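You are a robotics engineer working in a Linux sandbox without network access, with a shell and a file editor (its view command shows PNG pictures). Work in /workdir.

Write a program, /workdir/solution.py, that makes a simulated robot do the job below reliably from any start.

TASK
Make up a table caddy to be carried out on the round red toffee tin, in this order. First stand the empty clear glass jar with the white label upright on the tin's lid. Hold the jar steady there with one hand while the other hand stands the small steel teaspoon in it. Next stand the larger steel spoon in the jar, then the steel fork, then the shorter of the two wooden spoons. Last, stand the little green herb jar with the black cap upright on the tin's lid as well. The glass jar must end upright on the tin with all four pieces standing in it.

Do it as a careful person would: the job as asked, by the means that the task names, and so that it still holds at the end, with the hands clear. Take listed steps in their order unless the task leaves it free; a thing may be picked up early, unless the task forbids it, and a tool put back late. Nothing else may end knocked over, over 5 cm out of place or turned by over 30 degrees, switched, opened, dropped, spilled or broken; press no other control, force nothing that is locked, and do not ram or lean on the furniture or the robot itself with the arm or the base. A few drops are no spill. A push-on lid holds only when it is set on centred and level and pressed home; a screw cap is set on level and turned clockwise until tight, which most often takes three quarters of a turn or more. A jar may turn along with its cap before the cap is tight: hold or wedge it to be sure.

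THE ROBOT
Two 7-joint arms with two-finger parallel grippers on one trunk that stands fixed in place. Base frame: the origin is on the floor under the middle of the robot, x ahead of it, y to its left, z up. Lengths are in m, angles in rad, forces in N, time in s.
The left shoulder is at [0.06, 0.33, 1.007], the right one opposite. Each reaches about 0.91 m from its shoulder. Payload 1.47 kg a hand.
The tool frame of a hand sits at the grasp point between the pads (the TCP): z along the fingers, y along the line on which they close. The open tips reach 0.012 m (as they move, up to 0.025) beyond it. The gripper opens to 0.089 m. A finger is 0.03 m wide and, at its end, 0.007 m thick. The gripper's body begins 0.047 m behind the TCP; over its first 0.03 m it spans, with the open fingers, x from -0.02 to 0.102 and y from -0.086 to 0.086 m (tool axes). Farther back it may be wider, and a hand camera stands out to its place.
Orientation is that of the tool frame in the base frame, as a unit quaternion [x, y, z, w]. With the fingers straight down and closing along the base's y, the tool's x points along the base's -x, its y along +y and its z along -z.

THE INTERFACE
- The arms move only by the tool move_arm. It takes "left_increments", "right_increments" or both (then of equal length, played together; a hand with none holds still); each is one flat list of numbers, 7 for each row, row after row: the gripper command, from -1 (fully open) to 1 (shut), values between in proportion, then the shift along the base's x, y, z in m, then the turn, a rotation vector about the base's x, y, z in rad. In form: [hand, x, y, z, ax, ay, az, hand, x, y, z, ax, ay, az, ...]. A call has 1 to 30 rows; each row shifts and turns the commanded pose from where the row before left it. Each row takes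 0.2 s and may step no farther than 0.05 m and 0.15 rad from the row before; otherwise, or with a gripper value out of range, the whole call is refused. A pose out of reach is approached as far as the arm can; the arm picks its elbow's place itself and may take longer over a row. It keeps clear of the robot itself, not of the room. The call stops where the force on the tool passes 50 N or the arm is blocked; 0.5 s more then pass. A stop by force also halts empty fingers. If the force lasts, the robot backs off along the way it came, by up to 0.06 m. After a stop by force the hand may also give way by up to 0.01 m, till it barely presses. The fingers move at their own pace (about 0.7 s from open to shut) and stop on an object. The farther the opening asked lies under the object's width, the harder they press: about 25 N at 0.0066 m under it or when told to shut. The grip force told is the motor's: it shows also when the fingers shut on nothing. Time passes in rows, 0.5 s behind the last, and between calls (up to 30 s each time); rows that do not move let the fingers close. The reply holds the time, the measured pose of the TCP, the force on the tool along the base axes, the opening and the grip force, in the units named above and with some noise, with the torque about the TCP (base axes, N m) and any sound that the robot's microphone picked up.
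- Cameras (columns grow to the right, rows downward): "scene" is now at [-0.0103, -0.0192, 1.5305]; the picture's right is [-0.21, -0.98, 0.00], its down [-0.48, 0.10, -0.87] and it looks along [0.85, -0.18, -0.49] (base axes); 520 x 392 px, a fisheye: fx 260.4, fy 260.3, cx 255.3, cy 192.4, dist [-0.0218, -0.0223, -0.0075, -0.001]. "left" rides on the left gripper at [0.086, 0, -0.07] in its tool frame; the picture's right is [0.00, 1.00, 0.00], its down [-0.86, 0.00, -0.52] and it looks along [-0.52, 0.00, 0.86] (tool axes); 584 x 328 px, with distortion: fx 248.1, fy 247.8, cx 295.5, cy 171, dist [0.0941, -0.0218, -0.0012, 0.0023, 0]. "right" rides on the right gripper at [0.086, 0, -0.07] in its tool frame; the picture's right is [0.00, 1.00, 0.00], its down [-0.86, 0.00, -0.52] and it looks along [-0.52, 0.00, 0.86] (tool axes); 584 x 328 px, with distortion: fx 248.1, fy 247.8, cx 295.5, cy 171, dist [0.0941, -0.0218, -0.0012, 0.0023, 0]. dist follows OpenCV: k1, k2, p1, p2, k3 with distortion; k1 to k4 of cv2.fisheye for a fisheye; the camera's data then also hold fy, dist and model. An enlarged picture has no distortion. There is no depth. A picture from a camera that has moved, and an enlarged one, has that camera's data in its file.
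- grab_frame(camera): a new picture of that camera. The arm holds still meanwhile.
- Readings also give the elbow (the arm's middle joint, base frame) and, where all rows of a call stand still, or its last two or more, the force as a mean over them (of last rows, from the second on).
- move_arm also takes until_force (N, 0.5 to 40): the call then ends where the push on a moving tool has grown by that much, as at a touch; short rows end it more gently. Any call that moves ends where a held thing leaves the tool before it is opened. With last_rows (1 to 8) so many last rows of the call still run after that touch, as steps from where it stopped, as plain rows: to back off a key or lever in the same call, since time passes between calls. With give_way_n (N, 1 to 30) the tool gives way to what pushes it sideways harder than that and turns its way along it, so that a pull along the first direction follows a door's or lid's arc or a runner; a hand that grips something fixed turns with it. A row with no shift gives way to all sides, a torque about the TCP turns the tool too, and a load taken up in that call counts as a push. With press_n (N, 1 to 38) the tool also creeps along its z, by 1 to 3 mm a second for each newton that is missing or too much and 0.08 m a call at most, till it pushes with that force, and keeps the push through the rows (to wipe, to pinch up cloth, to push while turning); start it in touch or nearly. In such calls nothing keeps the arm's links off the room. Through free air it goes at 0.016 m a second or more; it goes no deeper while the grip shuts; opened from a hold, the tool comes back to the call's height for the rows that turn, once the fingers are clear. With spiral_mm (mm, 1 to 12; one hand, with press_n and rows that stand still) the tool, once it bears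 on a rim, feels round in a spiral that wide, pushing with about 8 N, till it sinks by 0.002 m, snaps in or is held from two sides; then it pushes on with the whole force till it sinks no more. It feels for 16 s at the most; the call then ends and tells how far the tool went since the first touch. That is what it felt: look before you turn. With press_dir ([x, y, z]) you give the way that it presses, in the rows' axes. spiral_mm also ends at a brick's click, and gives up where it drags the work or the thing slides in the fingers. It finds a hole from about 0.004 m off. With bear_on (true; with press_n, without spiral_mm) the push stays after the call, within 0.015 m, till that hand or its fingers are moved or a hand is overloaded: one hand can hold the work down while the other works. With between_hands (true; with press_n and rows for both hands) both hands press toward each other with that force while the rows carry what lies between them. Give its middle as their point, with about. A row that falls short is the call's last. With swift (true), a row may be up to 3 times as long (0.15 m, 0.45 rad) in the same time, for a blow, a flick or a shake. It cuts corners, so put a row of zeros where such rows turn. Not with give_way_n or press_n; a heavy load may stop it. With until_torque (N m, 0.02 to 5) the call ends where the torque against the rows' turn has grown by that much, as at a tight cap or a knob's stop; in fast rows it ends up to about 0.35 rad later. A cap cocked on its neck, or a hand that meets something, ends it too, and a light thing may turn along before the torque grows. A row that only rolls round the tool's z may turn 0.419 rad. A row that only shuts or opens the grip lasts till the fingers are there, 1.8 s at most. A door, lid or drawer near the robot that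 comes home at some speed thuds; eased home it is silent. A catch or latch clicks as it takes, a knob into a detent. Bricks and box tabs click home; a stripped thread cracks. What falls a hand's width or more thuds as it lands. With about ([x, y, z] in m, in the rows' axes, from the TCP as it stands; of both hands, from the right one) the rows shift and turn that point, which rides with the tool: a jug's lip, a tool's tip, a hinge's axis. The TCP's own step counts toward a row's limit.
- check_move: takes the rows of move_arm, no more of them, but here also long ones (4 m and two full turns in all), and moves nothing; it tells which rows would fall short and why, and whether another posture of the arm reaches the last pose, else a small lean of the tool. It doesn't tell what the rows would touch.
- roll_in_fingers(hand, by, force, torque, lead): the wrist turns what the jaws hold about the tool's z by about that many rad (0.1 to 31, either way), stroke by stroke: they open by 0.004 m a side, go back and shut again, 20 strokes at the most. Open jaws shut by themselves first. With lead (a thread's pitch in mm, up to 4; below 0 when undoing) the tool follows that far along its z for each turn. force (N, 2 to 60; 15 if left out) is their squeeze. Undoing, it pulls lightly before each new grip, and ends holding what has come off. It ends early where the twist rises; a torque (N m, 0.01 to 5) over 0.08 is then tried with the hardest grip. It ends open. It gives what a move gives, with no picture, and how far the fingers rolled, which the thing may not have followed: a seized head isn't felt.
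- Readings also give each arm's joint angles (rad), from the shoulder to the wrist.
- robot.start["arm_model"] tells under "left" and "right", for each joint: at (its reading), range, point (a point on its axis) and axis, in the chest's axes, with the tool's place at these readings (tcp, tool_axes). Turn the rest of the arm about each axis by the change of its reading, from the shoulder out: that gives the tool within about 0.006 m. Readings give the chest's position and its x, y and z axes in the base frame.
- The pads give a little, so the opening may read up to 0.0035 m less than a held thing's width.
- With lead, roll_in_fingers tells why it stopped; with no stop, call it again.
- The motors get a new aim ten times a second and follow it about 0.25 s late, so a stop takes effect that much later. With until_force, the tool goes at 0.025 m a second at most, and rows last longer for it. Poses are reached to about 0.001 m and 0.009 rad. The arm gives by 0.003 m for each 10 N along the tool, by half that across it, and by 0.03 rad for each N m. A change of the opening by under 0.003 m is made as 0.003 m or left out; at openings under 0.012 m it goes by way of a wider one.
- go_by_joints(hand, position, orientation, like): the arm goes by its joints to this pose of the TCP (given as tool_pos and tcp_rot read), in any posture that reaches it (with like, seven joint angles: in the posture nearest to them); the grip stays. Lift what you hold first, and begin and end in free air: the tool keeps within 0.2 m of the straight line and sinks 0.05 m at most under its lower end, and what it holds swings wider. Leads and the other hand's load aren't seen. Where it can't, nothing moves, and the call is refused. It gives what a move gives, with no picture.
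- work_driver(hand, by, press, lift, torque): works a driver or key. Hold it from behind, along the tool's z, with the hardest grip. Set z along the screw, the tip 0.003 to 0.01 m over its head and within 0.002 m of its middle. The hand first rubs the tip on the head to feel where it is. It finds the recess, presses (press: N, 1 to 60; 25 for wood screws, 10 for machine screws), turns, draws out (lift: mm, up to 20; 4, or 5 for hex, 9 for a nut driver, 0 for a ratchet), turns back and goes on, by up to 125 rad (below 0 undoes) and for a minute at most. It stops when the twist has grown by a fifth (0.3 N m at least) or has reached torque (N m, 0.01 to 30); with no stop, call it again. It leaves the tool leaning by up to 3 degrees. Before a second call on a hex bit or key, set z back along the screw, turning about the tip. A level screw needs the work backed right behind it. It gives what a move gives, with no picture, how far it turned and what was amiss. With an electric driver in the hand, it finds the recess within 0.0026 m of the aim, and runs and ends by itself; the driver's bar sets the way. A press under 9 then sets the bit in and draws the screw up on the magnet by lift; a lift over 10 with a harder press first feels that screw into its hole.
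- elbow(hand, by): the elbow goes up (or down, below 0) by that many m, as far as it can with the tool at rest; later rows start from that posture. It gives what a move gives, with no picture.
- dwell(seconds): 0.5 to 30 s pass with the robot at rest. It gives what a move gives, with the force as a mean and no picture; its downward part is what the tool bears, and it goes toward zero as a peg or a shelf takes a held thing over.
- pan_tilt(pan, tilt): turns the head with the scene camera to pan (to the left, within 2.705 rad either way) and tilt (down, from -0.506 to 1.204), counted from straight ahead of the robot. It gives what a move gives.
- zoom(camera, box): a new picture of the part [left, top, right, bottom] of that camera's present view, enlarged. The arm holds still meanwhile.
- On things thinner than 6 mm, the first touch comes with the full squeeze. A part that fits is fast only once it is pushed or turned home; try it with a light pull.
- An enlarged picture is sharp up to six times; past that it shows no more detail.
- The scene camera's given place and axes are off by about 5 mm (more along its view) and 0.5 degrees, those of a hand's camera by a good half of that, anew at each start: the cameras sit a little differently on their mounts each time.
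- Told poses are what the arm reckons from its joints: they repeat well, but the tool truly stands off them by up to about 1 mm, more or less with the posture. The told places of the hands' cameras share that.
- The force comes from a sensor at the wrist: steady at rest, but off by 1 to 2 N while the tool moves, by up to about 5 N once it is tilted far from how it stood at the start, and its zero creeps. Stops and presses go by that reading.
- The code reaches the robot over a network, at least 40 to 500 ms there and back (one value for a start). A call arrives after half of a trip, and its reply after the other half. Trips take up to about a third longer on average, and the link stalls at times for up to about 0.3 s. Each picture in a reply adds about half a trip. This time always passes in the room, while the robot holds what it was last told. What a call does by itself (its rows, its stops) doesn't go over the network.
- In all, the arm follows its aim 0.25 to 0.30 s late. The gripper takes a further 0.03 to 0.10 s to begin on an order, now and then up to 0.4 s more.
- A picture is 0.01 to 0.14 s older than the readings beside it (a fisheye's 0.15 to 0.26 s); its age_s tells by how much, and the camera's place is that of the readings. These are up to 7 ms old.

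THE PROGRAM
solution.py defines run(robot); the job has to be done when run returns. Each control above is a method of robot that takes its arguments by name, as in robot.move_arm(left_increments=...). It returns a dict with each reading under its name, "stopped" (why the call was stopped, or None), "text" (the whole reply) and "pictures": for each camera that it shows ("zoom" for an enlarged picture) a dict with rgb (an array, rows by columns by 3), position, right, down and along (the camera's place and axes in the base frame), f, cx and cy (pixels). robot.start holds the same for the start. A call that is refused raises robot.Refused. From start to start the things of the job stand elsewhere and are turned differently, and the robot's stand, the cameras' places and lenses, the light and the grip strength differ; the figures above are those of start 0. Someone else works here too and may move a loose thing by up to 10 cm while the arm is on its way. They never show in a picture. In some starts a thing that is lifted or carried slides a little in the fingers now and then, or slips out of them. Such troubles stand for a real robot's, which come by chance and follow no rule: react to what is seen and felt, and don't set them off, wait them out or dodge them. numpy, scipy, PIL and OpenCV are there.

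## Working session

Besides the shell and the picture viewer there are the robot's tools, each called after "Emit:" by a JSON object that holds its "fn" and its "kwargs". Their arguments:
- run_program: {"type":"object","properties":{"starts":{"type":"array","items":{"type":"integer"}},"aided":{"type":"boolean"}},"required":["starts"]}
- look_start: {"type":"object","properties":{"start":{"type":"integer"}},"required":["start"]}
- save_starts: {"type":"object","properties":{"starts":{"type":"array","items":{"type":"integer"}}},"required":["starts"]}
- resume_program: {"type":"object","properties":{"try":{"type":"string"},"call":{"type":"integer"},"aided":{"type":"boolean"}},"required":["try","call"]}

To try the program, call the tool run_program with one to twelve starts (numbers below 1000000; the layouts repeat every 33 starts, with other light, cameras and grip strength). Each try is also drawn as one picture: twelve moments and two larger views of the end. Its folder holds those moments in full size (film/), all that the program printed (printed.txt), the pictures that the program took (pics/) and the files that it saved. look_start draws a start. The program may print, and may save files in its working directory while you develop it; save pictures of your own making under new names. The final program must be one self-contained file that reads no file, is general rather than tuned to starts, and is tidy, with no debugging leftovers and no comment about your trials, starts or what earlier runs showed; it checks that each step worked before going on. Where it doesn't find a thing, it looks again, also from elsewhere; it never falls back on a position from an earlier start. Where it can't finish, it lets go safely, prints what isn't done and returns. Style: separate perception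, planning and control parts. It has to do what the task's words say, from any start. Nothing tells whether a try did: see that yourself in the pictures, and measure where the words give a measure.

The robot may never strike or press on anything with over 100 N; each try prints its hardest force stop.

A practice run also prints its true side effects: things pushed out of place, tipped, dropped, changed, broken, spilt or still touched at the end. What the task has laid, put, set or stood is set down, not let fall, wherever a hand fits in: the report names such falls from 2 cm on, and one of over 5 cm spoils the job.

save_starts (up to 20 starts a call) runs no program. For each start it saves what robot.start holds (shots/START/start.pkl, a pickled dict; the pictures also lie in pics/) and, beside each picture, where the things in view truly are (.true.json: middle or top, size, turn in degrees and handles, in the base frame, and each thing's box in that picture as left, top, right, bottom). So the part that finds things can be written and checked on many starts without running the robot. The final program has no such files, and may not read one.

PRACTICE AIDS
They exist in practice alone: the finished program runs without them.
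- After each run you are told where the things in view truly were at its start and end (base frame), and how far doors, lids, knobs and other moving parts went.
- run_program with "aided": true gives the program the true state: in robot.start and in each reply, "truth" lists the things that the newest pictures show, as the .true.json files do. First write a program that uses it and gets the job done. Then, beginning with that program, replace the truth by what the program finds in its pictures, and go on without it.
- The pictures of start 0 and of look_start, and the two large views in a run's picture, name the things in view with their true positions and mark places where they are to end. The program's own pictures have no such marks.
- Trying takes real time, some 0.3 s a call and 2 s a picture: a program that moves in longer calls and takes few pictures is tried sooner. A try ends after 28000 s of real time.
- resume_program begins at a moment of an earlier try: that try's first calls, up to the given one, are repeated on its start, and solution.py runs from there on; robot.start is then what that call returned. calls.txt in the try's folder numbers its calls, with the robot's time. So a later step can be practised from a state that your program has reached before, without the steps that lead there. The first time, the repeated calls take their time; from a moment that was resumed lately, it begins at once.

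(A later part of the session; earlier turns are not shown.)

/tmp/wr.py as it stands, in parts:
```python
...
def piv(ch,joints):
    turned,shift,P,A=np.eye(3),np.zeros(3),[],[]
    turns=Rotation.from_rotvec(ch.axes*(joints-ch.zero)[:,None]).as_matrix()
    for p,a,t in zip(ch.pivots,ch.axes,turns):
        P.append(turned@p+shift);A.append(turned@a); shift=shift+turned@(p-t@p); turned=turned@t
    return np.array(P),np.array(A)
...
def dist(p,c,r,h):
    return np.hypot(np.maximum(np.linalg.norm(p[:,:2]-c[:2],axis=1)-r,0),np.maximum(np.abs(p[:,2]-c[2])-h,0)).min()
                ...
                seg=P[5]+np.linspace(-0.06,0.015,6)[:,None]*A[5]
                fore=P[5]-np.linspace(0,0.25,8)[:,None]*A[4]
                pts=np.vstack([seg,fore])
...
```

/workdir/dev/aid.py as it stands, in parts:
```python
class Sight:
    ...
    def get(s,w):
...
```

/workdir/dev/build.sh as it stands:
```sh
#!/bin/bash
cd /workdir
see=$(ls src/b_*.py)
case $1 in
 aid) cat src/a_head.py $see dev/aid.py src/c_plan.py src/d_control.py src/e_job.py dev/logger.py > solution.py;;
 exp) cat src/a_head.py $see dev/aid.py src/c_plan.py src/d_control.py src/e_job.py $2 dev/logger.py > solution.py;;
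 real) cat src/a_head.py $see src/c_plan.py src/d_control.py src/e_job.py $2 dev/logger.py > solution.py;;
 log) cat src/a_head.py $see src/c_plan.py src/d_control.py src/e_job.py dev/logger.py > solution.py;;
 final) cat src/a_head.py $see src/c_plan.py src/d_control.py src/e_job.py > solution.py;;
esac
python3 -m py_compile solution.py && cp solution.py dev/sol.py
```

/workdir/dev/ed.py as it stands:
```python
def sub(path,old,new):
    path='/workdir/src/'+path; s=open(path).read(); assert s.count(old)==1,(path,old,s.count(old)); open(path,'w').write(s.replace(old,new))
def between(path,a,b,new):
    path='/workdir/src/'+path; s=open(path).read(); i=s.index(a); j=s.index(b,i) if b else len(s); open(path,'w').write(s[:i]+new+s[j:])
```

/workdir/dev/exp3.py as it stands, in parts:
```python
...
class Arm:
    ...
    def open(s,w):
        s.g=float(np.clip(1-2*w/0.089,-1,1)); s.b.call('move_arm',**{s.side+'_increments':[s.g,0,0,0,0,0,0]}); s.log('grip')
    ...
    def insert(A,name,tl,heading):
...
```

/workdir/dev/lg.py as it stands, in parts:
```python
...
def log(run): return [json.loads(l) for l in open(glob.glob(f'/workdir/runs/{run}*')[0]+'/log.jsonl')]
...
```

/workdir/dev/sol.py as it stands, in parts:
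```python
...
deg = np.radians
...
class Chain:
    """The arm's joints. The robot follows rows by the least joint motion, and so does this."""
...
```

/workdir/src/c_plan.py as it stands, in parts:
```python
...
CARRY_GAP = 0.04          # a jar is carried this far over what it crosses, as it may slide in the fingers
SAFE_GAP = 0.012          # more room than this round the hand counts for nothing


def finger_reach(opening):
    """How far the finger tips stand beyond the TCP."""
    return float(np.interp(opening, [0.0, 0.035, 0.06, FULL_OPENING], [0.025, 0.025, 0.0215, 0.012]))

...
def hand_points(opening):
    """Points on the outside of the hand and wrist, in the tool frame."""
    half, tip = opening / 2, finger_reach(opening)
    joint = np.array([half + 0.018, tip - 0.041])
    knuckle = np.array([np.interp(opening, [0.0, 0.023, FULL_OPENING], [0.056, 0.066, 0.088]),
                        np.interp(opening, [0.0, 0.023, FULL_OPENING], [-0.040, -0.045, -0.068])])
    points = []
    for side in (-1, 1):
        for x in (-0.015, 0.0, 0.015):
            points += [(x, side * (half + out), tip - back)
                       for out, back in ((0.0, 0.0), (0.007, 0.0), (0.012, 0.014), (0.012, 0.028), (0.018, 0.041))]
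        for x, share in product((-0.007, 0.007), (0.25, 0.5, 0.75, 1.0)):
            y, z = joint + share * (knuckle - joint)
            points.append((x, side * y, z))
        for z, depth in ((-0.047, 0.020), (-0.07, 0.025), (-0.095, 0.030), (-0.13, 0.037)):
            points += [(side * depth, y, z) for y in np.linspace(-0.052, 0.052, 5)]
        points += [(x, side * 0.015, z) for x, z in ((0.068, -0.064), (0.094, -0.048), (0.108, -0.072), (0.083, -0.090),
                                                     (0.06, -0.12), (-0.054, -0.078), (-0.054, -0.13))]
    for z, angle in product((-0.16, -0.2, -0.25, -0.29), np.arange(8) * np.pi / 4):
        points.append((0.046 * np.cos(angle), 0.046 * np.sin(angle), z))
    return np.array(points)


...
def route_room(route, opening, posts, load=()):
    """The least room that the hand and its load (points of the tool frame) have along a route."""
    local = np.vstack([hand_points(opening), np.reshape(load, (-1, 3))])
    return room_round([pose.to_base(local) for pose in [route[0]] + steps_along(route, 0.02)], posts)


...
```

View /workdir/runs/024_start207/film/02_73s.png

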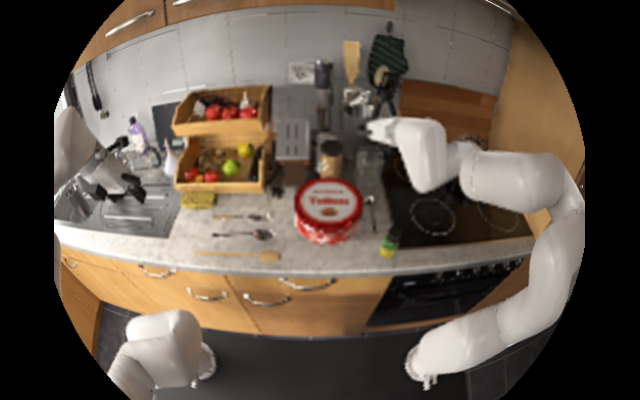

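```bash
cd /workdir/dev; python3 - <<'E'
import sys; sys.path.insert(0,'/tmp')
from wr import *
L=lg.log('023_start176')
for h,ns in (('left',(69,134)),('right',(29,))):
    ch=sol.Chain(L[0],h)
    for n in ns:
        P,A=piv(ch,np.array(L[n][h+'_joint angles'])); print(h,n,L[n][h+'_joint angles'],L[n][h+'_tool_pos'],L[n][h+'_elbow']); print(np.round(np.c_[P,A],3))
E
python3 lg.py 023_start176 64 72
```

```text
left 69 [1.81, -0.579, -1.545, 2.503, -1.218, -0.67, 0.298] [0.4631, 0.0437, 1.1148] [0.1492, 0.472, 1.2532]
[[ 0.06   0.33   1.007  0.     0.    -1.   ]
 [ 0.06   0.33   1.007  0.971 -0.237  0.   ]
 [ 0.098  0.486  1.252 -0.13  -0.532 -0.837]
 [ 0.149  0.472  1.253  0.223  0.807 -0.547]
 [ 0.376  0.282  1.065 -0.472  0.581  0.664]
 [ 0.376  0.282  1.065  0.878  0.382  0.29 ]
 [ 0.4    0.179  1.129 -0.423  0.902  0.092]]
left 134 [0.18, -0.04, 0.461, 2.08, 2.077, 0.503, -2.213] [0.5275, -0.0784, 1.1216] [0.0901, 0.3011, 1.3019]
[[ 0.06   0.33   1.007  0.     0.    -1.   ]
 [ 0.06   0.33   1.007  0.179  0.984  0.   ]
 [ 0.049  0.332  1.3    0.039 -0.007 -0.999]
 [ 0.091  0.3    1.302  0.598  0.801  0.018]
 [ 0.364  0.098  1.214 -0.718  0.526  0.456]
 [ 0.364  0.098  1.214 -0.601 -0.139 -0.787]
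 [ 0.459  0.051  1.151 -0.461  0.865  0.199]]
64 move_a park<stand_pie t167 R(0.331 -0.419 1.149|   0 17) g88.8 F[0, 0, 0]
65 move_a go<go_over t174 L(0.481 -0.082 1.197|   0 31) g88.8 F[0, 0, 0]
66 zoom zoom<hand_view
67 move_a park<fetch_tea t178 L(0.329 0.420 1.150|  -0 18) g88.8 F[0, 0, 0]
68 move_a go<steady_gl t182 L(0.464 0.043 1.115| -65 85) g88.8 F[0, 0, 0]
69 elbow raise_elb<steady_gl t184 L(0.463 0.044 1.115| -65 85) g88.8 F[0, 0, 0]
70 move_a go<steady_gl t185 L(0.489 -0.012 1.035| -66 86) g88.8 F[0, 1, 0]
71 zoom zoom<close_upTraceback (most recent call last):
  File "<stdin>", line 7, in <module>
KeyError: 'right_joint angles'
```

```bash
cd /workdir/dev; sed -i 's/fore=P\[5\]-np.linspace(0,0.25,8)\[:,None\]\*A\[4\]/fore=P[5]+np.linspace(0,0.25,8)[:,None]*A[4]*np.sign(A[4]@(P[3]-P[5]))/' /tmp/wr.py; python3 /tmp/wr.py 019 020 021 023 024; sed -n 1,200p ../src/a_head.py
```

```text
019_start113 
019_start115 
019_start124 
019_start126 
019_start130 
019_start132 spice 0.008@29stand_glass top 0.027@29stand_glass
020_start113 
020_start115 
020_start126 
021_start133 
021_start137 
021_start141 spice 0.013@29stand_glass top 0.026@28stand_glass
021_start146 
021_start148 
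021_start154 
021_start157 
021_start163 
023_start166 
023_start169 spice 0.028@97
023_start174 spice 0.005@28stand_glass top 0.024@28stand_glass
023_start176 top 0.027@70steady_glas
023_start180 
023_start182 
023_start187 
023_start189 
023_start191 
023_start196 
024_start200 
024_start203 
024_start207 spice -0.003@29stand_glass top 0.025@43stand_glass
024_start212 
"""Make up a table caddy on the toffee tin.

The glass jar is stood on the tin's lid, the teaspoon (while the other hand holds the jar), the
spoon, the fork and the short wooden spoon are stood in it, and the herb jar is stood beside it.

Parts: geometry, perception (pictures to things), planning (things to routes), control (routes to
robot calls) and the job itself. Lengths are in m, angles in rad, all in the base frame.
"""
from contextlib import suppress
from copy import copy
from dataclasses import dataclass, replace
from enum import Enum
from functools import lru_cache
from itertools import islice, product
from typing import NamedTuple

import cv2
import numpy as np
from scipy.ndimage import maximum_filter
from scipy.spatial.transform import Rotation

# ======================================================================================
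# The things and their measures
# ======================================================================================

WORKTOP = 0.91            # height of the worktop; every pick and set-down ends by touch
CUPBOARD_FRONT, CUPBOARD_BOTTOM = 0.53, 1.45      # the wall cupboards keep within these


@dataclass(frozen=True, eq=False)
class Shape:
    """A vessel. Its cross-section is a superellipse: round at power 2, squarer above that."""
    name: str
    outline: tuple        # (height, half width) from the foot up
    power: float = 2.0

    @property
    def height(self):
        return self.outline[-1][0]

    @property
    def radius(self):
        return max(half for _, half in self.outline)

    @property
    def reach(self):
        """From its axis to a corner."""
        return self.radius * 2 ** (0.5 - 1 / self.power)

    def wall(self, heights, angles):
        """Points of its wall in its own frame."""
        heights, angles = np.broadcast_arrays(heights, angles)
        cos, sin = np.cos(angles), np.sin(angles)
        norm = (abs(cos) ** self.power + abs(sin) ** self.power) ** (1 / self.power)
        out = np.interp(heights, *zip(*self.outline)) / norm
        return np.stack([out * cos, out * sin, heights], -1)

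    @lru_cache(maxsize=None)
    def corners(self, sides):
        heights = np.array([height for height, _ in self.outline])[:, None]
        return self.wall(heights, np.arange(sides) * 2 * np.pi / sides).reshape(-1, 3)


TIN = Shape("toffee tin", ((0.0, 0.093), (0.078, 0.095)))
GLASS = Shape("glass jar", ((0.0, 0.039), (0.005, 0.042), (0.088, 0.042), (0.097, 0.036), (0.114, 0.036)), 3.25)
HERB = Shape("herb jar", ((0.0, 0.0195), (0.068, 0.0195), (0.078, 0.017), (0.098, 0.017)))
SALT = Shape("salt canister", ((0.0, 0.033), (0.145, 0.034)))
LID = WORKTOP + TIN.height


@dataclass(frozen=True, eq=False)
class Kind:
    """A piece of cutlery. Its foot is the end that goes down into the jar."""
    name: str
    outline: tuple        # (distance from the foot, half width, height when it lies) along it
    neck: float           # distance from the foot at which head and handle meet
    grips: tuple          # distances from the foot at which it may be pinched, best first
    wooden: bool = False

    @property
    def length(self):
        return self.outline[-1][0]

    @property
    def handle(self):
        """The stretch of the handle that the fingers can take, from the head outward."""
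        return (self.neck - 0.025, 0.02) if self.wooden else (self.neck + 0.022, self.length - 0.012)

    def profile(self, along):
        """Half width and height at these distances from the foot."""
        table = np.array(self.outline)
        return np.interp(along, table[:, 0], table[:, 1]), np.interp(along, table[:, 0], table[:, 2])


TEASPOON = Kind("teaspoon", (
    (0.0, 0.002, 0.012), (0.003, 0.006, 0.012), (0.011, 0.0115, 0.011), (0.023, 0.0145, 0.010),
    (0.034, 0.013, 0.010), (0.042, 0.008, 0.010), (0.047, 0.003, 0.011), (0.090, 0.0038, 0.008),
    (0.130, 0.0047, 0.003), (0.137, 0.004, 0.002), (0.140, 0.001, 0.002)), 0.047, (0.116, 0.122, 0.128, 0.108))
SPOON = Kind("spoon", (
    (0.0, 0.003, 0.016), (0.004, 0.009, 0.016), (0.015, 0.016, 0.015), (0.031, 0.0195, 0.013),
    (0.046, 0.017, 0.013), (0.057, 0.010, 0.013), (0.063, 0.003, 0.014), (0.120, 0.005, 0.010),
    (0.176, 0.006, 0.004), (0.185, 0.005, 0.003), (0.189, 0.001, 0.003)), 0.063, (0.136, 0.150, 0.165, 0.120, 0.177))
FORK = Kind("fork", (
    (0.0, 0.0115, 0.020), (0.025, 0.012, 0.008), (0.052, 0.0125, 0.003), (0.062, 0.0115, 0.006),
    (0.074, 0.006, 0.011), (0.085, 0.003, 0.013), (0.135, 0.0047, 0.008), (0.183, 0.0056, 0.003),
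    (0.191, 0.0046, 0.002), (0.195, 0.001, 0.002)), 0.085, (0.138, 0.152, 0.168, 0.122, 0.182))
WOODEN_SPOON = Kind("short wooden spoon", (
    (0.0, 0.004, 0.0055), (0.003, 0.0056, 0.0055), (0.187, 0.005, 0.0065), (0.191, 0.011, 0.0065),
    (0.202, 0.0175, 0.0065), (0.216, 0.020, 0.0065), (0.231, 0.017, 0.0065), (0.242, 0.009, 0.0065),
    (0.246, 0.002, 0.0065)), 0.187, (0.160, 0.145, 0.130, 0.118), wooden=True)
KINDS = (TEASPOON, SPOON, FORK, WOODEN_SPOON)

# ======================================================================================
# Geometry
# ======================================================================================

UP = np.array([0.0, 0.0, 1.0])
deg = np.radians


def heading(azimuth):
    return np.array([np.cos(azimuth), np.sin(azimuth), 0.0])


def azimuth_of(vector):
    return float(np.arctan2(vector[1], vector[0]))


def unit(vector):
    return vector / np.linalg.norm(vector, axis=-1, keepdims=True)


def nearest_angle(angle, to, period=2 * np.pi):
    return to + (angle - to + period / 2) % period - period / 2


def at_height(point, z):
    return np.array([point[0], point[1], z], float)


def apart(a, b):
    """Level distance between two points."""
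    return float(np.hypot(a[0] - b[0], a[1] - b[1]))


def turn_between(first, second):
    return Rotation.from_matrix(second @ first.T).as_rotvec()


@dataclass(frozen=True, eq=False)
class Pose:
    """A hand whose fingers close level. They lean from straight down toward the azimuth, which is
    also the camera's side. The azimuth is not wrapped: it tells how the wrist is wound."""
    point: np.ndarray
    azimuth: float
    lean: float

    @property
    def axes(self):
        ahead, sin, cos = heading(self.azimuth), np.sin(self.lean), np.cos(self.lean)
        return np.column_stack([ahead * cos + UP * sin, [ahead[1], -ahead[0], 0.0], ahead * sin - UP * cos])

    def moved(self, shift):
        return replace(self, point=self.point + shift)

    def at(self, z):
        return replace(self, point=at_height(self.point, z))

    def placing(self, local, target):
        """The same bearing, moved so that a point of the tool frame lies at the target."""
        return replace(self, point=target - self.axes @ local)

    def to_base(self, local):
        return self.point + local @ self.axes.T

    def to_tool(self, points):
        return (points - self.point) @ self.axes


def post(spot, radius, height):
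    """An obstacle: an upright cylinder as (x, y, radius, bottom, top)."""
    return spot[0], spot[1], radius, spot[2], spot[2] + height


@dataclass(frozen=True, eq=False)
class Vessel:
    """A vessel at its spot (the point of the surface under its middle). The yaw is the way that a
    face looks, or, if it has fallen over, the way that its top points."""
    shape: Shape
    spot: np.ndarray
    yaw: float = 0.0
    fallen: bool = False

    @property
    def what(self):
        return self.shape

    @property
    def period(self):
        """The turn after which it looks the same again."""
```

```bash
cd /workdir/dev; sed -n 200,314p ../src/a_head.py; cat fake.py; cat mc.py | head -60
```

```text
        """The turn after which it looks the same again."""
        return 2 * np.pi if self.fallen else np.pi / 2 if self.shape.power > 2 else 0.0

    @property
    def axes(self):
        ahead, side = heading(self.yaw), heading(self.yaw + np.pi / 2)
        return np.column_stack([-UP, side, ahead] if self.fallen else [ahead, side, UP])

    @property
    def foot(self):
        if self.fallen:
            return self.spot + self.shape.radius * UP - self.shape.height / 2 * heading(self.yaw)
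        return self.spot

    def to_base(self, local):
        return self.foot + local @ self.axes.T

    def on_axis(self, height):
        return self.foot + np.multiply.outer(height, self.axes[:, 2])

    def hull(self, sides=8):
        return self.to_base(self.shape.corners(sides))

    def convex_parts(self):
        return [self.hull(24)]

    def inner_points(self):
        return self.on_axis(np.linspace(0.1, 0.9, 5) * self.shape.height)

    def posts(self):
        shape = self.shape
        if self.fallen:
            return [post(at_height(point, self.spot[2]), shape.radius, 2 * shape.radius)
                    for point in self.on_axis(shape.height * np.array([0.2, 0.5, 0.8]))]
        return [post(self.spot, shape.reach, shape.height)]


@dataclass(frozen=True, eq=False)
class Piece:
    """A lying piece at its spot (the point of the surface under its middle). Its foot points to the yaw."""
    kind: Kind
    spot: np.ndarray
    yaw: float
    is_new: bool = False      # whether it has come to its place since the start
    period, fallen = 2 * np.pi, True

    @property
    def what(self):
        return self.kind

    def to_base(self, local):
        return self.spot + local @ np.array([heading(self.yaw), heading(self.yaw + np.pi / 2), UP])

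    def spine(self, along, side=0.0):
        """Points of its middle line (or, at side 1 or -1, of an edge) at these distances from the foot."""
        half, height = self.kind.profile(along)
        return self.to_base(np.stack([self.kind.length / 2 - np.asarray(along), side * half, height], -1))

    def hull(self, sides=8):
        return np.concatenate([self.spine(np.linspace(0.0, self.kind.length, sides), side) for side in (-1, 1)])

    def convex_parts(self):
        return list(self.hull(24).reshape(2, 6, 4, 3).swapaxes(0, 1).reshape(6, 8, 3))

    def inner_points(self):
        return self.spine(np.linspace(0.05, 0.95, 30) * self.kind.length)

    def posts(self):
        along = np.linspace(0.004, self.kind.length - 0.004, 24)
        return [post(at_height(point, self.spot[2]), max(half, 0.005), point[2] - self.spot[2] + 0.004)
                for point, half in zip(self.spine(along), self.kind.profile(along)[0])]


@dataclass(frozen=True, eq=False)
class Rim:
    """The hob's left edge. It runs along x through the spot, and stands a little proud of the worktop."""
    spot: np.ndarray
    what = "hob's rim"

    def convex_parts(self):
        part = np.array(list(product((-0.03, 0.03), (-0.002, 0.006), (0.003,))))
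        return [self.spot + part + [x, 0.0, 0.0] for x in np.arange(-0.21, 0.22, 0.06)]

    def posts(self):
        return [post(self.spot + [x, 0.0, 0.0], 0.008, 0.004) for x in np.arange(-0.2, 0.2, 0.012)]


def shifted(thing, shift):
    return replace(thing, spot=thing.spot + shift)


def agree(first, second, within):
    """Whether two sightings show a thing in the same place and stance."""
    return first.fallen == second.fallen and np.linalg.norm(first.spot - second.spot) < within


def stands_on(thing, tin):
    """Whether a vessel is upright and wholly on the tin's lid."""
    return (not thing.fallen and thing.spot[2] == LID
            and apart(thing.spot, tin.spot) + thing.shape.radius < TIN.radius + 0.003)


def clearances(points, posts):
    """Each point's distance from the obstacles and the cupboards overhead."""
    points = np.reshape(points, (-1, 3))
    x, y, radius, bottom, top = np.reshape(posts, (-1, 5)).T
    out = np.hypot(points[:, :1] - x, points[:, 1:2] - y) - radius
    over = np.maximum(points[:, 2:] - top, bottom - points[:, 2:])
    distance = np.hypot(np.maximum(out, 0), np.maximum(over, 0)) + np.minimum(np.maximum(out, over), 0)
    return np.minimum(distance.min(1, initial=np.inf),
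                      np.maximum(CUPBOARD_FRONT - points[:, 0], CUPBOARD_BOTTOM - points[:, 2]))


def room_round(points, posts):
    return float(clearances(points, posts).min())
"""kinematic stand-in for the robot: checks planning on all layouts offline"""
import sys,time
from common import *
import sol
from sol import *
from data import true
class Fake:
    class Refused(Exception): pass
    def __init__(s,n):
        s.start=start(n); s.T=truth(n)
        salt=np.array(s.T['short wooden spoon']['centre'])-[0.39,0.2,0.916]; s.off=salt
        s.T['salt canister']={'name':'salt canister','centre':(np.array([0.678,-0.062,0.981])+salt).tolist(),'yaw':0,'foot_top_z':[0.91,1.05]}
        s.start['truth']=list(s.T.values())
def setup(n):
    F=Fake(n); c=Caddy(F); S=c.sight
    for a in (c.left,c.right): a.pose=a.rest; c.link.readings[a.side+'_joint angles']=a.rest_joints
    c.things={w:true(dict(T=F.T),w) for w in (TIN,SALT,*STEPS)}
    def is_free(P):
        x,y=(P-F.off)[:,:2].T; return (x>0.37)&(y>-0.215)&(y<0.45)&(x<np.where(y<-0.12,0.76,0.57))
    c.things[Rim.what]=Rim(np.array([0.6,-0.242+F.off[1],0.91]))
    S.is_free=is_free; return F,c,S
def at(c,a,pose):
    q=a.chain.follow(a.rest_joints,[a.rest,pose]); a.pose=pose; c.link.readings[a.side+'_joint angles']=q
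D=np.degrees
def plans(n):
    F,c,S=setup(n); T=c.things; out=[]; R=c.right
    o=F.off; pot=[post(np.array([0.85,-0.175,0.91])+o,0.058,0.18),post(np.array([0.745,-0.047,0.91])+o,0.04,0.128)]+[post(np.array([0.81,-0.146,0.91])+o+t*heading(deg(-114)),0.008,0.3) for t in np.linspace(-0.034,0.034,7)]
    seat=glass_seat(T[TIN]); t0=time.time(); at(c,R,camera_over(T[GLASS].spot,0.36))
    p=plan_jar(R,T[GLASS],seat,deg([0,12,24,85,100]),c.posts(GLASS),[])
    if p: g=p.reach[-1]; out.append('gl %.0f>%.0f l%.0f h%.0f r%.0f pot%.0f v%d'%(D(g.azimuth),D(p.carry[-1].azimuth),D(g.lean),(g.point[2]-0.91)*1e3,1e3*route_room(p.reach,FULL_OPENING,c.posts(GLASS)),1e3*route_room(p.reach+p.carry,FULL_OPENING,pot),len(p.carry)))
    else: out.append('glass NONE')
    T[GLASS]=Vessel(GLASS,seat,p.carry[-1].azimuth if p else 0); at(c,R,R.rest)
    if not plan_steadying(c.left,T[GLASS]): out.append('NOHOLD')
    for k in KINDS:
        pc=T[k]; a=c.arms_for(pc.spot)[0]; at(c,a,a.rest); lk=plan_look(a,pc.spot,LOOK_HEIGHT,c.posts())
        if lk is None: out.append('NOLOOK')
        elif lk.merit<0.018: out.append('look%.0f'%(1e3*lk.reach[-1].point[2]))
        if k is not TEASPOON and lk: at(c,a,lk.reach[-1])
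        p=plan_piece(a,pc,T[GLASS],c.posts(k),0.005,[]); txt=k.name[:2]
        if p is None:
            sl=plan_slide(a,pc,c.posts(k),S.is_free,[])
            if sl:
                sh=sl.carry[0].point-sl.reach[-1].point; pc=T[k]=shifted(pc,sh); txt+=">%.0f,%.0f(%.0f %.0f %.0f)"%(sh[0]*1e3,sh[1]*1e3,sl.pinch.along*1e3,D(sl.pinch.lean),D(sl.pinch.turn)); p=plan_piece(a,pc,T[GLASS],c.posts(k),0.001,[])
            else: txt+=' NOSLIDE'
        out.append(txt+(' NONE' if p is None else '%s m%.0f h%.0f a%.0f>%.0f>%.0f'%(' L%.0f'%(100*p.pinch.lean) if p.pinch.lean else '',p.merit*1e3+12,(p.carry[0].point[2]-p.reach[-1].point[2])*100,*D([p.carry[i].azimuth for i in (0,2,4)]))))
        del T[k]; c.in_jar.append(k)
    at(c,R,R.rest); seat=herb_seat(T[TIN],T[GLASS],-1)
    p=plan_jar(R,T[HERB],seat,azimuth_of(T[GLASS].spot-seat)+deg([0,15,-15]),c.posts(HERB),[])
    out.append('he '+('NONE' if p is None else '%.0f>%.0f l%.0f h%.0f m%.0f'%(D(p.reach[-1].azimuth),D(p.carry[-1].azimuth),D(p.carry[-1].lean),(p.reach[-1].point[2]-0.91)*1e3,p.merit*1e3)))
    print(n,'|'.join(out),'%.0fs'%(time.time()-t0))
if __name__=='__main__':
    for n in (map(int,sys.argv[1:]) if sys.argv[1:] else range(33)): plans(n)
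"""coverage of the planners for dropped pieces"""
import os; os.environ['OMP_NUM_THREADS']='1'; os.environ['OPENBLAS_NUM_THREADS']='1'
from fake import *
import multiprocessing as mp
def clutter(o):
    P=[post(np.array([x,y,0.91])+o,0.02,0.045 if x<0.65 else 0.07) for x in(0.64,0.68) for y in np.arange(0.17,0.46,0.025)]
    P+=[post(np.array([0.695,y,0.91])+o,0.02,0.12) for y in(0.03,0.055)]+[post(np.array([0.67,y,1.02])+o,0.03,0.08) for y in(0.02,0.045,0.07)]
    P+=[post(np.array([0.612,0.107,0.91])+o,0.025,0.036),post(np.array([0.85,-0.175,0.91])+o,0.058,0.18),post(np.array([0.745,-0.047,0.91])+o,0.04,0.128)]
    return P+[post(np.array([0.58,y,0.91])+o,0.025,0.025) for y in(0.33,0.36,0.39)]
def one(i):
    rng=np.random.default_rng(i); n=int(rng.integers(33)); F,c,S=setup(n); T=c.things; k=KINDS[i%4]; o=F.off; U=clutter(o)
    T[GLASS]=Vessel(GLASS,glass_seat(T[TIN]),0.0)
    for j in KINDS[:i%4]: del T[j]; c.in_jar.append(j)
    base=T[k]; mid=base.spot+([0.05,-0.03,0] if k is TEASPOON else 0)
    while True:
        far=rng.random()<0.5; p=Piece(k,(at_height(T[GLASS].spot,WORKTOP)+[0,(-1 if k is TEASPOON else 1)*0.17,0] if far else mid)+np.r_[rng.normal(0,0.06 if far else 0.03,2),0],rng.uniform(0,6.28) if far else base.yaw+rng.normal(0,0.5))
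        if len(sys.argv)>2: p=Piece(k,at_height(T[TIN].spot,WORKTOP)+rng.uniform(0.1,0.2)*heading(rng.uniform(-1.3,1.3)),rng.uniform(0,6.28))
        if room_round(p.hull(12),c.posts(k)+U)>-0.003 and p.spot[0]-o[0]>0.365: break
    def is_free(P):
        x,y=(P-o)[:,:2].T; return (x>0.37)&(y>-0.215)&(y<0.45)&(clearances(P,U)>0.005)
    T[k]=p; res=''; t0=time.time(); worst=1; sh=np.zeros(3)
    for rep in range(3):
        a=c.arms_for(T[k].spot)[0]; at(c,a,a.rest); pl=plan_piece(a,T[k],T[GLASS],c.posts(k),0.001 if rep else 0.005,[])
        if pl is None:
            b=c.left if a is c.right else c.right
        if pl: res+='P'; worst=min(worst,route_room(pl.reach,PINCH_OPENING,U),route_room(pl.carry,0.01,U)); break
        sl=plan_slide(a,T[k],c.posts(k),is_free,[])
        if not sl: res+='x'; break
        res+='s' if sl.pinch.is_press else 'd'; worst=min(worst,route_room(sl.reach+sl.carry,0.0 if sl.pinch.is_press else 0.03,U)); d=sl.carry[0].point-sl.reach[-1].point; sh+=d; T[k]=shifted(T[k],d)
    return res,k.name,p.spine([0,k.length])-o,T[TIN].spot-o,worst,time.time()-t0,sh,i
if __name__=='__main__':
    with mp.Pool(2) as P: O=P.map(one,range(int(sys.argv[1])),4)
    import collections
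    for k in KINDS: print(k.name,dict(collections.Counter(o[0] for o in O if o[1]==k.name)),'clutter hits',sum(o[4]<0 for o in O if o[1]==k.name))
    print('time',np.round(np.percentile([o[5] for o in O],[50,90,100]),1),'fails',[o[7] for o in O if o[0][-1]!='P'][:30])
    im=np.full((520,1000,3),255,np.uint8); px=lambda p:(int(500-p[1]*1000),int(820-p[0]*1000))
    for u in clutter(np.zeros(3)): cv2.circle(im,px(u),int(u[2]*1000),(200,200,200),-1)
    cv2.circle(im,px((0.48,-0.03)),95,(0,0,200),1); cv2.line(im,px((0.345,-1)),px((0.345,1)),(0,0,0)); cv2.line(im,px((0,-0.235)),px((1,-0.235)),(0,0,0))
    for o in O:
        if o[0][-1]!='P' or o[4]<0:
            col=(0,0,255) if o[0][-1]!='P' else (255,100,0); cv2.line(im,px(o[2][0]),px(o[2][1]),col,1,cv2.LINE_AA); cv2.circle(im,px(o[2][0]),4,col,-1); cv2.putText(im,str(o[7]),px(o[2][1]),0,0.4,col)
    cv2.imwrite('/tmp/s.png',im)
```

```bash
cd /workdir/dev; cat > /tmp/wr2.py <<'E'
import sys; sys.path.insert(0,'/workdir/dev'); sys.path.insert(0,'/tmp')
from wr import *
for pre in sys.argv[1:]:
   for f in sorted(glob.glob(f'/workdir/runs/{pre}*/log.jsonl')):
    L=[json.loads(l) for l in open(f)]
    if 'arm_model' not in L[0]: continue
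    ch={h:sol.Chain(L[0],h) for h in('left','right')}; s=''
    for d in L:
        st=[x.split(':')[0] for x in d['stack']]
        if 'take' in st and ('grip_jar' in st or 'steady_glass' in st):
            h='left' if 'left_increments' in d['args'] else 'right'
            P,A=piv(ch[h],np.array(d[h+'_joint angles'])); M=Rotation.from_quat(d[h+'_tcp_rot']).as_matrix()
            loc=(P[5]-d[h+'_tool_pos'])@M; az=np.degrees(np.arctan2(M[0,1],-M[1,1])); l=np.degrees(np.arctan2(M[:2,2]@[np.cos(np.radians(az)),np.sin(np.radians(az))],-M[2,2]))
            s+=' | %s az%.0f l%.0f z%.3f sw%.0f'%('G' if 'stand_glass' in st else 'H' if 'stand_herb' in st else 'S',az,l,d[h+'_tool_pos'][2],np.degrees(np.arctan2(loc[1],-loc[0])))
    print(f.split('/')[-2][4:],s)
E
python3 /tmp/wr2.py 019 020 021 023 024
```

```text
start113  | S az-79 l85 z1.035 sw142
start115  | S az-95 l85 z1.035 sw134
start124  | S az-65 l80 z1.035 sw142 | S az-67 l85 z1.035 sw147 | S az-67 l85 z1.035 sw146 | S az-64 l85 z1.036 sw147
start126  | S az-87 l85 z1.035 sw130
start130  | S az-94 l85 z1.035 sw129
start132  | S az-88 l85 z1.035 sw131
start113  | S az-77 l85 z1.035 sw143 | S az-77 l85 z1.035 sw142
start115 
start126  | S az-94 l85 z1.036 sw130
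start133  | G az81 l72 z0.968 sw-118 | S az-95 l85 z1.036 sw126 | H az60 l72 z0.956 sw-131
start137  | G az67 l72 z0.967 sw-127 | S az-85 l85 z1.035 sw138 | S az-90 l85 z1.035 sw135 | H az60 l72 z0.956 sw-88
start141  | G az13 l72 z0.967 sw37 | S az-94 l85 z1.035 sw128 | S az-90 l85 z1.036 sw133 | H az80 l72 z0.956 sw-83
start146  | G az67 l72 z0.967 sw-130 | G az71 l72 z0.968 sw-129 | S az-95 l85 z1.035 sw129 | S az-92 l85 z1.036 sw133 | H az80 l72 z0.956 sw-97
start148  | G az81 l72 z0.967 sw-117 | S az-94 l85 z1.035 sw126 | H az60 l72 z0.957 sw-144
start154  | G az82 l71 z0.967 sw-116 | S az-94 l84 z1.036 sw126 | H az80 l72 z0.956 sw-96
start157  | G az35 l62 z0.981 sw-123 | S az-67 l85 z1.036 sw146 | H az80 l72 z0.956 sw-118
start163  | G az83 l72 z0.968 sw-118 | S az-96 l85 z1.035 sw126
start166  | G az81 l72 z0.967 sw-115 | S az-98 l85 z1.035 sw132 | H az60 l72 z0.956 sw-127
start169  | G az21 l50 z0.989 sw-58 | G az23 l72 z1.045 sw35 | S az-70 l85 z1.036 sw150 | H az60 l72 z0.956 sw-80
start174  | G az11 l72 z0.966 sw32 | S az-75 l85 z1.035 sw145 | S az-75 l85 z1.035 sw146 | G az16 l72 z1.045 sw34 | S az-77 l85 z1.035 sw147 | H az80 l72 z0.957 sw-115
start176  | G az28 l50 z0.988 sw-85 | S az-65 l85 z1.035 sw15 | H az60 l72 z0.956 sw-89
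start180  | G az9 l50 z0.988 sw36 | S az-78 l85 z1.035 sw144 | H az80 l72 z0.956 sw-125
start182  | G az-18 l62 z0.982 sw120 | S az-89 l85 z1.035 sw132 | H az80 l72 z0.956 sw-129
start187  | G az82 l72 z0.967 sw-118 | S az-95 l85 z1.036 sw129 | H az80 l72 z0.956 sw-96 | H az80 l72 z0.956 sw-96
start189  | G az30 l50 z0.988 sw-81 | S az-66 l85 z1.034 sw147 | H az80 l72 z0.957 sw-90
start191  | G az87 l72 z0.967 sw-120 | S az-92 l85 z1.035 sw128 | H az80 l72 z0.956 sw-103
start196  | G az82 l72 z0.968 sw-118 | S az-93 l85 z1.035 sw130 | H az60 l72 z0.957 sw-88
start200  | G az71 l72 z0.968 sw-126 | S az-93 l85 z1.035 sw132 | S az80 l72 z0.956 sw-122 | H az-1 l-10 z0.949 sw19
start203  | G az66 l72 z0.967 sw-126 | S az-93 l85 z1.035 sw128 | S az60 l72 z0.956 sw-130 | H az170 l0 z0.948 sw-155
start207  | G az12 l72 z0.968 sw33 | S az-75 l85 z1.036 sw143 | S az-75 l85 z1.034 sw147 | S az80 l72 z0.956 sw-94 | H az20 l10 z0.949 sw-7
start212  | G az67 l72 z0.968 sw-130 | S az-93 l85 z1.035 sw130 | S az80 l72 z0.957 sw-123 | H az-1 l-10 z0.949 sw17
```

```bash
cd /workdir/dev; python3 fake.py > /tmp/fake_before.txt; python3 - <<'E'
from ed import *
f='/workdir/src/c_plan.py'
sub(f,'''SAFE_GAP = 0.012          # more room than this round the hand counts for nothing
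''','''SAFE_GAP = 0.012          # more room than this round the hand counts for nothing

# The wrist joint stands off the tool's axis. Under a level hand it may hang down anywhere on this arc.
WRIST_POINTS = np.array([(-out * np.cos(angle), out * np.sin(angle), z) for angle in deg(np.arange(-84, 85, 12))
                         for z, out in ((-0.215, 0.11), (-0.247, 0.125), (-0.28, 0.11))])
''')
sub(f,'''    """Points on the outside of the hand and wrist, in the tool frame."""''','''    """Points on the outside of the hand, in the tool frame."""''')
sub(f,'''    """The least room that the hand and its load (points of the tool frame) have along a route."""
    local = np.vstack([hand_points(opening), np.reshape(load, (-1, 3))])''','''    """The least room that hand, wrist and load (points of the tool frame) have along a route."""
    local = np.vstack([hand_points(opening), WRIST_POINTS, np.reshape(load, (-1, 3))])''')
E
./build.sh final; python3 fake.py > /tmp/fake_after.txt; python3 - <<'E'
for a,b in zip(open('/tmp/fake_before.txt'),open('/tmp/fake_after.txt')):
    A=a.rsplit(' ',1)[0].split('|'); B=b.rsplit(' ',1)[0].split('|')
    print(A[0], '' if A==B else ' ==> '+' | '.join(y if i==0 else x+' -> '+y for i,(x,y) in enumerate(zip(A,B)) if x!=y), a.split()[-1], b.split()[-1])
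E
```

```text
0 gl 6>12 l72 h57 r14 pot53 v4  5s 5s
1 gl 82>85 l72 h57 r40 pot5 v3  4s 4s
2 gl 71>85 l72 h57 r31 pot54 v3  4s 4s
3 gl 82>85 l72 h57 r40 pot5 v4  5s 4s
4 gl 21>24 l50 h78 r35 pot62 v4  4s 3s
5 gl 67>85 l72 h57 r38 pot60 v3  5s 4s
6 gl 21>24 l50 h78 r32 pot76 v3  5s 5s
7 gl 34>24 l50 h78 r32 pot74 v3  4s 4s
8 gl 40>24 l62 h71 r48 pot64 v3  5s 5s
9 gl 13>12 l62 h71 r22 pot62 v4  5s 5s
10 gl 81>85 l72 h57 r29 pot50 v3  5s 5s
11 gl 29>24 l50 h78 r37 pot68 v3  5s 5s
12 gl 83>85 l72 h57 r33 pot32 v4  4s 5s
13 gl 88>85 l72 h57 r29 pot24 v4  4s 4s
14 gl 69>85 l72 h57 r27 pot50 v4  4s 4s
15 gl 10>12 l50 h78 r17 pot42 v4  2s 3s
16 gl 82>85 l72 h57 r40 pot5 v4  5s 5s
17 gl -16>0 l62 h71 r14 pot62 v3  4s 5s
18 gl 82>85 l72 h57 r36 pot5 v4  2s 3s
19 gl 17>12 l72 h57 r16 pot47 v4  4s 5s
20 gl 73>85 l72 h57 r33 pot35 v3  5s 5s
21 gl 4>0 l50 h78 r35 pot66 v3  5s 5s
22 gl 82>85 l72 h57 r40 pot5 v4  3s 3s
23 gl 6>12 l50 h78 r21 pot53 v4  5s 6s
24 gl 30>24 l50 h78 r37 pot71 v3  3s 3s
25 gl 35>24 l62 h71 r42 pot70 v3  5s 5s
26 gl 87>85 l72 h57 r28 pot24 v4  4s 4s
27 gl 82>85 l72 h57 r40 pot5 v4  2s 3s
28 gl 82>85 l72 h57 r40 pot5 v4  2s 2s
29 gl 87>85 l72 h57 r28 pot37 v4  5s 5s
30 gl 23>24 l50 h78 r33 pot61 v4  6s 6s
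31 gl 82>85 l72 h57 r40 pot5 v4  3s 3s
32 gl 41>24 l72 h57 r26 pot67 v3  5s 5sTraceback (most recent call last):
  File "<stdin>", line 3, in <module>
  File "/workdir/dev/ed.py", line 2, in sub
    path='/workdir/src/'+path; s=open(path).read(); assert s.count(old)==1,(path,old,s.count(old)); open(path,'w').write(s.replace(old,new))
                                 ~~~~^^^^^^
FileNotFoundError: [Errno 2] No such file or directory: '/workdir/src//workdir/src/c_plan.py'
```

```bash
cd /workdir/dev; python3 - <<'E'
from ed import *
f='c_plan.py'
sub(f,'''SAFE_GAP = 0.012          # more room than this round the hand counts for nothing
''','''SAFE_GAP = 0.012          # more room than this round the hand counts for nothing

# The wrist joint stands off the tool's axis. Under a level hand it may hang down anywhere on this arc.
WRIST_POINTS = np.array([(-out * np.cos(angle), out * np.sin(angle), z) for angle in deg(np.arange(-84, 85, 12))
                         for z, out in ((-0.215, 0.11), (-0.247, 0.125), (-0.28, 0.11))])
''')
sub(f,'''    """Points on the outside of the hand and wrist, in the tool frame."""''','''    """Points on the outside of the hand, in the tool frame."""''')
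sub(f,'''    """The least room that the hand and its load (points of the tool frame) have along a route."""
    local = np.vstack([hand_points(opening), np.reshape(load, (-1, 3))])''','''    """The least room that hand, wrist and load (points of the tool frame) have along a route."""
    local = np.vstack([hand_points(opening), WRIST_POINTS, np.reshape(load, (-1, 3))])''')
E
./build.sh final; python3 fake.py > /tmp/fake_after.txt; cat > /tmp/cmp.py <<'E'
for a,b in zip(open('/tmp/fake_before.txt'),open('/tmp/fake_after.txt')):
    A=a.rsplit(' ',1)[0].split('|'); B=b.rsplit(' ',1)[0].split('|')
    if A!=B: print(A[0], ' ==> '+' | '.join(y if i==0 else x+' -> '+y for i,(x,y) in enumerate(zip(A,B)) if x!=y), a.split()[-1], b.split()[-1])
E
python3 /tmp/cmp.py
```

```text
0 gl 6>12 l72 h57 r14 pot53 v4  ==> 0 gl 6>12 l50 h78 r22 pot51 v4 5s 7s
9 gl 13>12 l62 h71 r22 pot62 v4  ==> 9 gl 13>12 l50 h78 r36 pot62 v4 5s 6s
17 gl -16>0 l62 h71 r14 pot62 v3  ==> 17 gl 74>85 l72 h57 r28 pot71 v3 4s 6s
19 gl 17>12 l72 h57 r16 pot47 v4  ==> 19 gl 17>85 l62 h71 r20 pot46 v4 4s 6s
```

```bash
cd /workdir/dev; cat > /tmp/wr3.py <<'E'
import sys; sys.path.insert(0,'/workdir/dev'); sys.path.insert(0,'/tmp')
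from wr import *
res={}
for pre in sys.argv[1:]:
   for f in sorted(glob.glob(f'/workdir/runs/{pre}*/log.jsonl')):
    L=[json.loads(l) for l in open(f)]
    if 'arm_model' not in L[0]: continue
    ch={h:sol.Chain(L[0],h) for h in('left','right')}; T={}
    for d in L:
        for t in d.get('truth',[]):
            if 'centre' in t: T[t['name']]=np.array(t['centre'])
        for h in ch:
            if h+'_increments' in d['args'] or d['args'].get('hand')==h:
                P,A=piv(ch[h],np.array(d[h+'_joint angles']))
                pts=np.vstack([P[5]+np.linspace(-0.06,0.015,6)[:,None]*A[5],P[5]+np.linspace(0,0.3,8)[:,None]*A[4]*np.sign(A[4]@(P[3]-P[5])),P[3]])
                st=[s.split(':')[0] for s in d['stack']][3:6]
                res.setdefault('cup',[]).append((round(np.hypot(np.maximum(0.53-pts[:,0],0),np.maximum(1.45-pts[:,2],0)).min()-0.04,3),f.split('/')[-2],d['n'],st))
                res.setdefault('far',[]).append((round(-pts[:,0].max(),3),f.split('/')[-2],d['n'],round(pts[pts[:,0].argmax(),2],3),st))
                res.setdefault('side',[]).append((round(-np.abs(pts[:,1]).max(),3),f.split('/')[-2],d['n'],np.round(pts[np.abs(pts[:,1]).argmax()],2).tolist()))
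                g=T.get('glass jar')
                if g is not None and g[2]>1.03: res.setdefault('contents',[]).append((round(dist(pts,np.r_[g[:2],1.1],0.07,0.11)-0.04,3),f.split('/')[-2],d['n'],st))
for k,v in res.items():
    print(k); [print('  ',x) for x in sorted(v)[:4]]
E
python3 /tmp/wr3.py 019 020 021 023 024; ./build.sh log
```

```text
cup
   (np.float64(0.037), '021_start137', 166, ['move', 'go', 'hover_over'])
   (np.float64(0.037), '021_start137', 172, ['move', 'park', 'clear_hands'])
   (np.float64(0.037), '021_start137', 194, ['move', 'go', 'hover_over'])
   (np.float64(0.037), '023_start174', 105, ['move', 'go', 'hover_over'])
far
   (np.float64(-0.646), '021_start163', 28, np.float64(1.091), ['move', 'go', 'creep'])
   (np.float64(-0.646), '021_start163', 29, np.float64(1.091), ['take', 'grip_jar', 'stand_jar'])
   (np.float64(-0.643), '021_start154', 29, np.float64(1.09), ['move', 'go', 'creep'])
   (np.float64(-0.643), '021_start154', 30, np.float64(1.091), ['take', 'grip_jar', 'stand_jar'])
side
   (np.float64(-0.639), '024_start212', 52, [0.03, -0.64, 1.18])
   (np.float64(-0.622), '021_start141', 280, [0.12, -0.62, 1.13])
   (np.float64(-0.621), '021_start141', 269, [0.0, -0.62, 1.12])
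   (np.float64(-0.619), '021_start141', 274, [-0.0, -0.62, 1.1])
contents
   (np.float64(0.004), '021_start137', 69, ['move', 'go', 'creep'])
   (np.float64(0.005), '021_start137', 144, ['move', 'slide_into_the_open', 'stand_piece'])
   (np.float64(0.018), '021_start163', 232, ['move', 'feel', 'pinch_piece'])
   (np.float64(0.018), '021_start163', 233, ['take', 'pinch_piece', 'pick_up_piece'])
```

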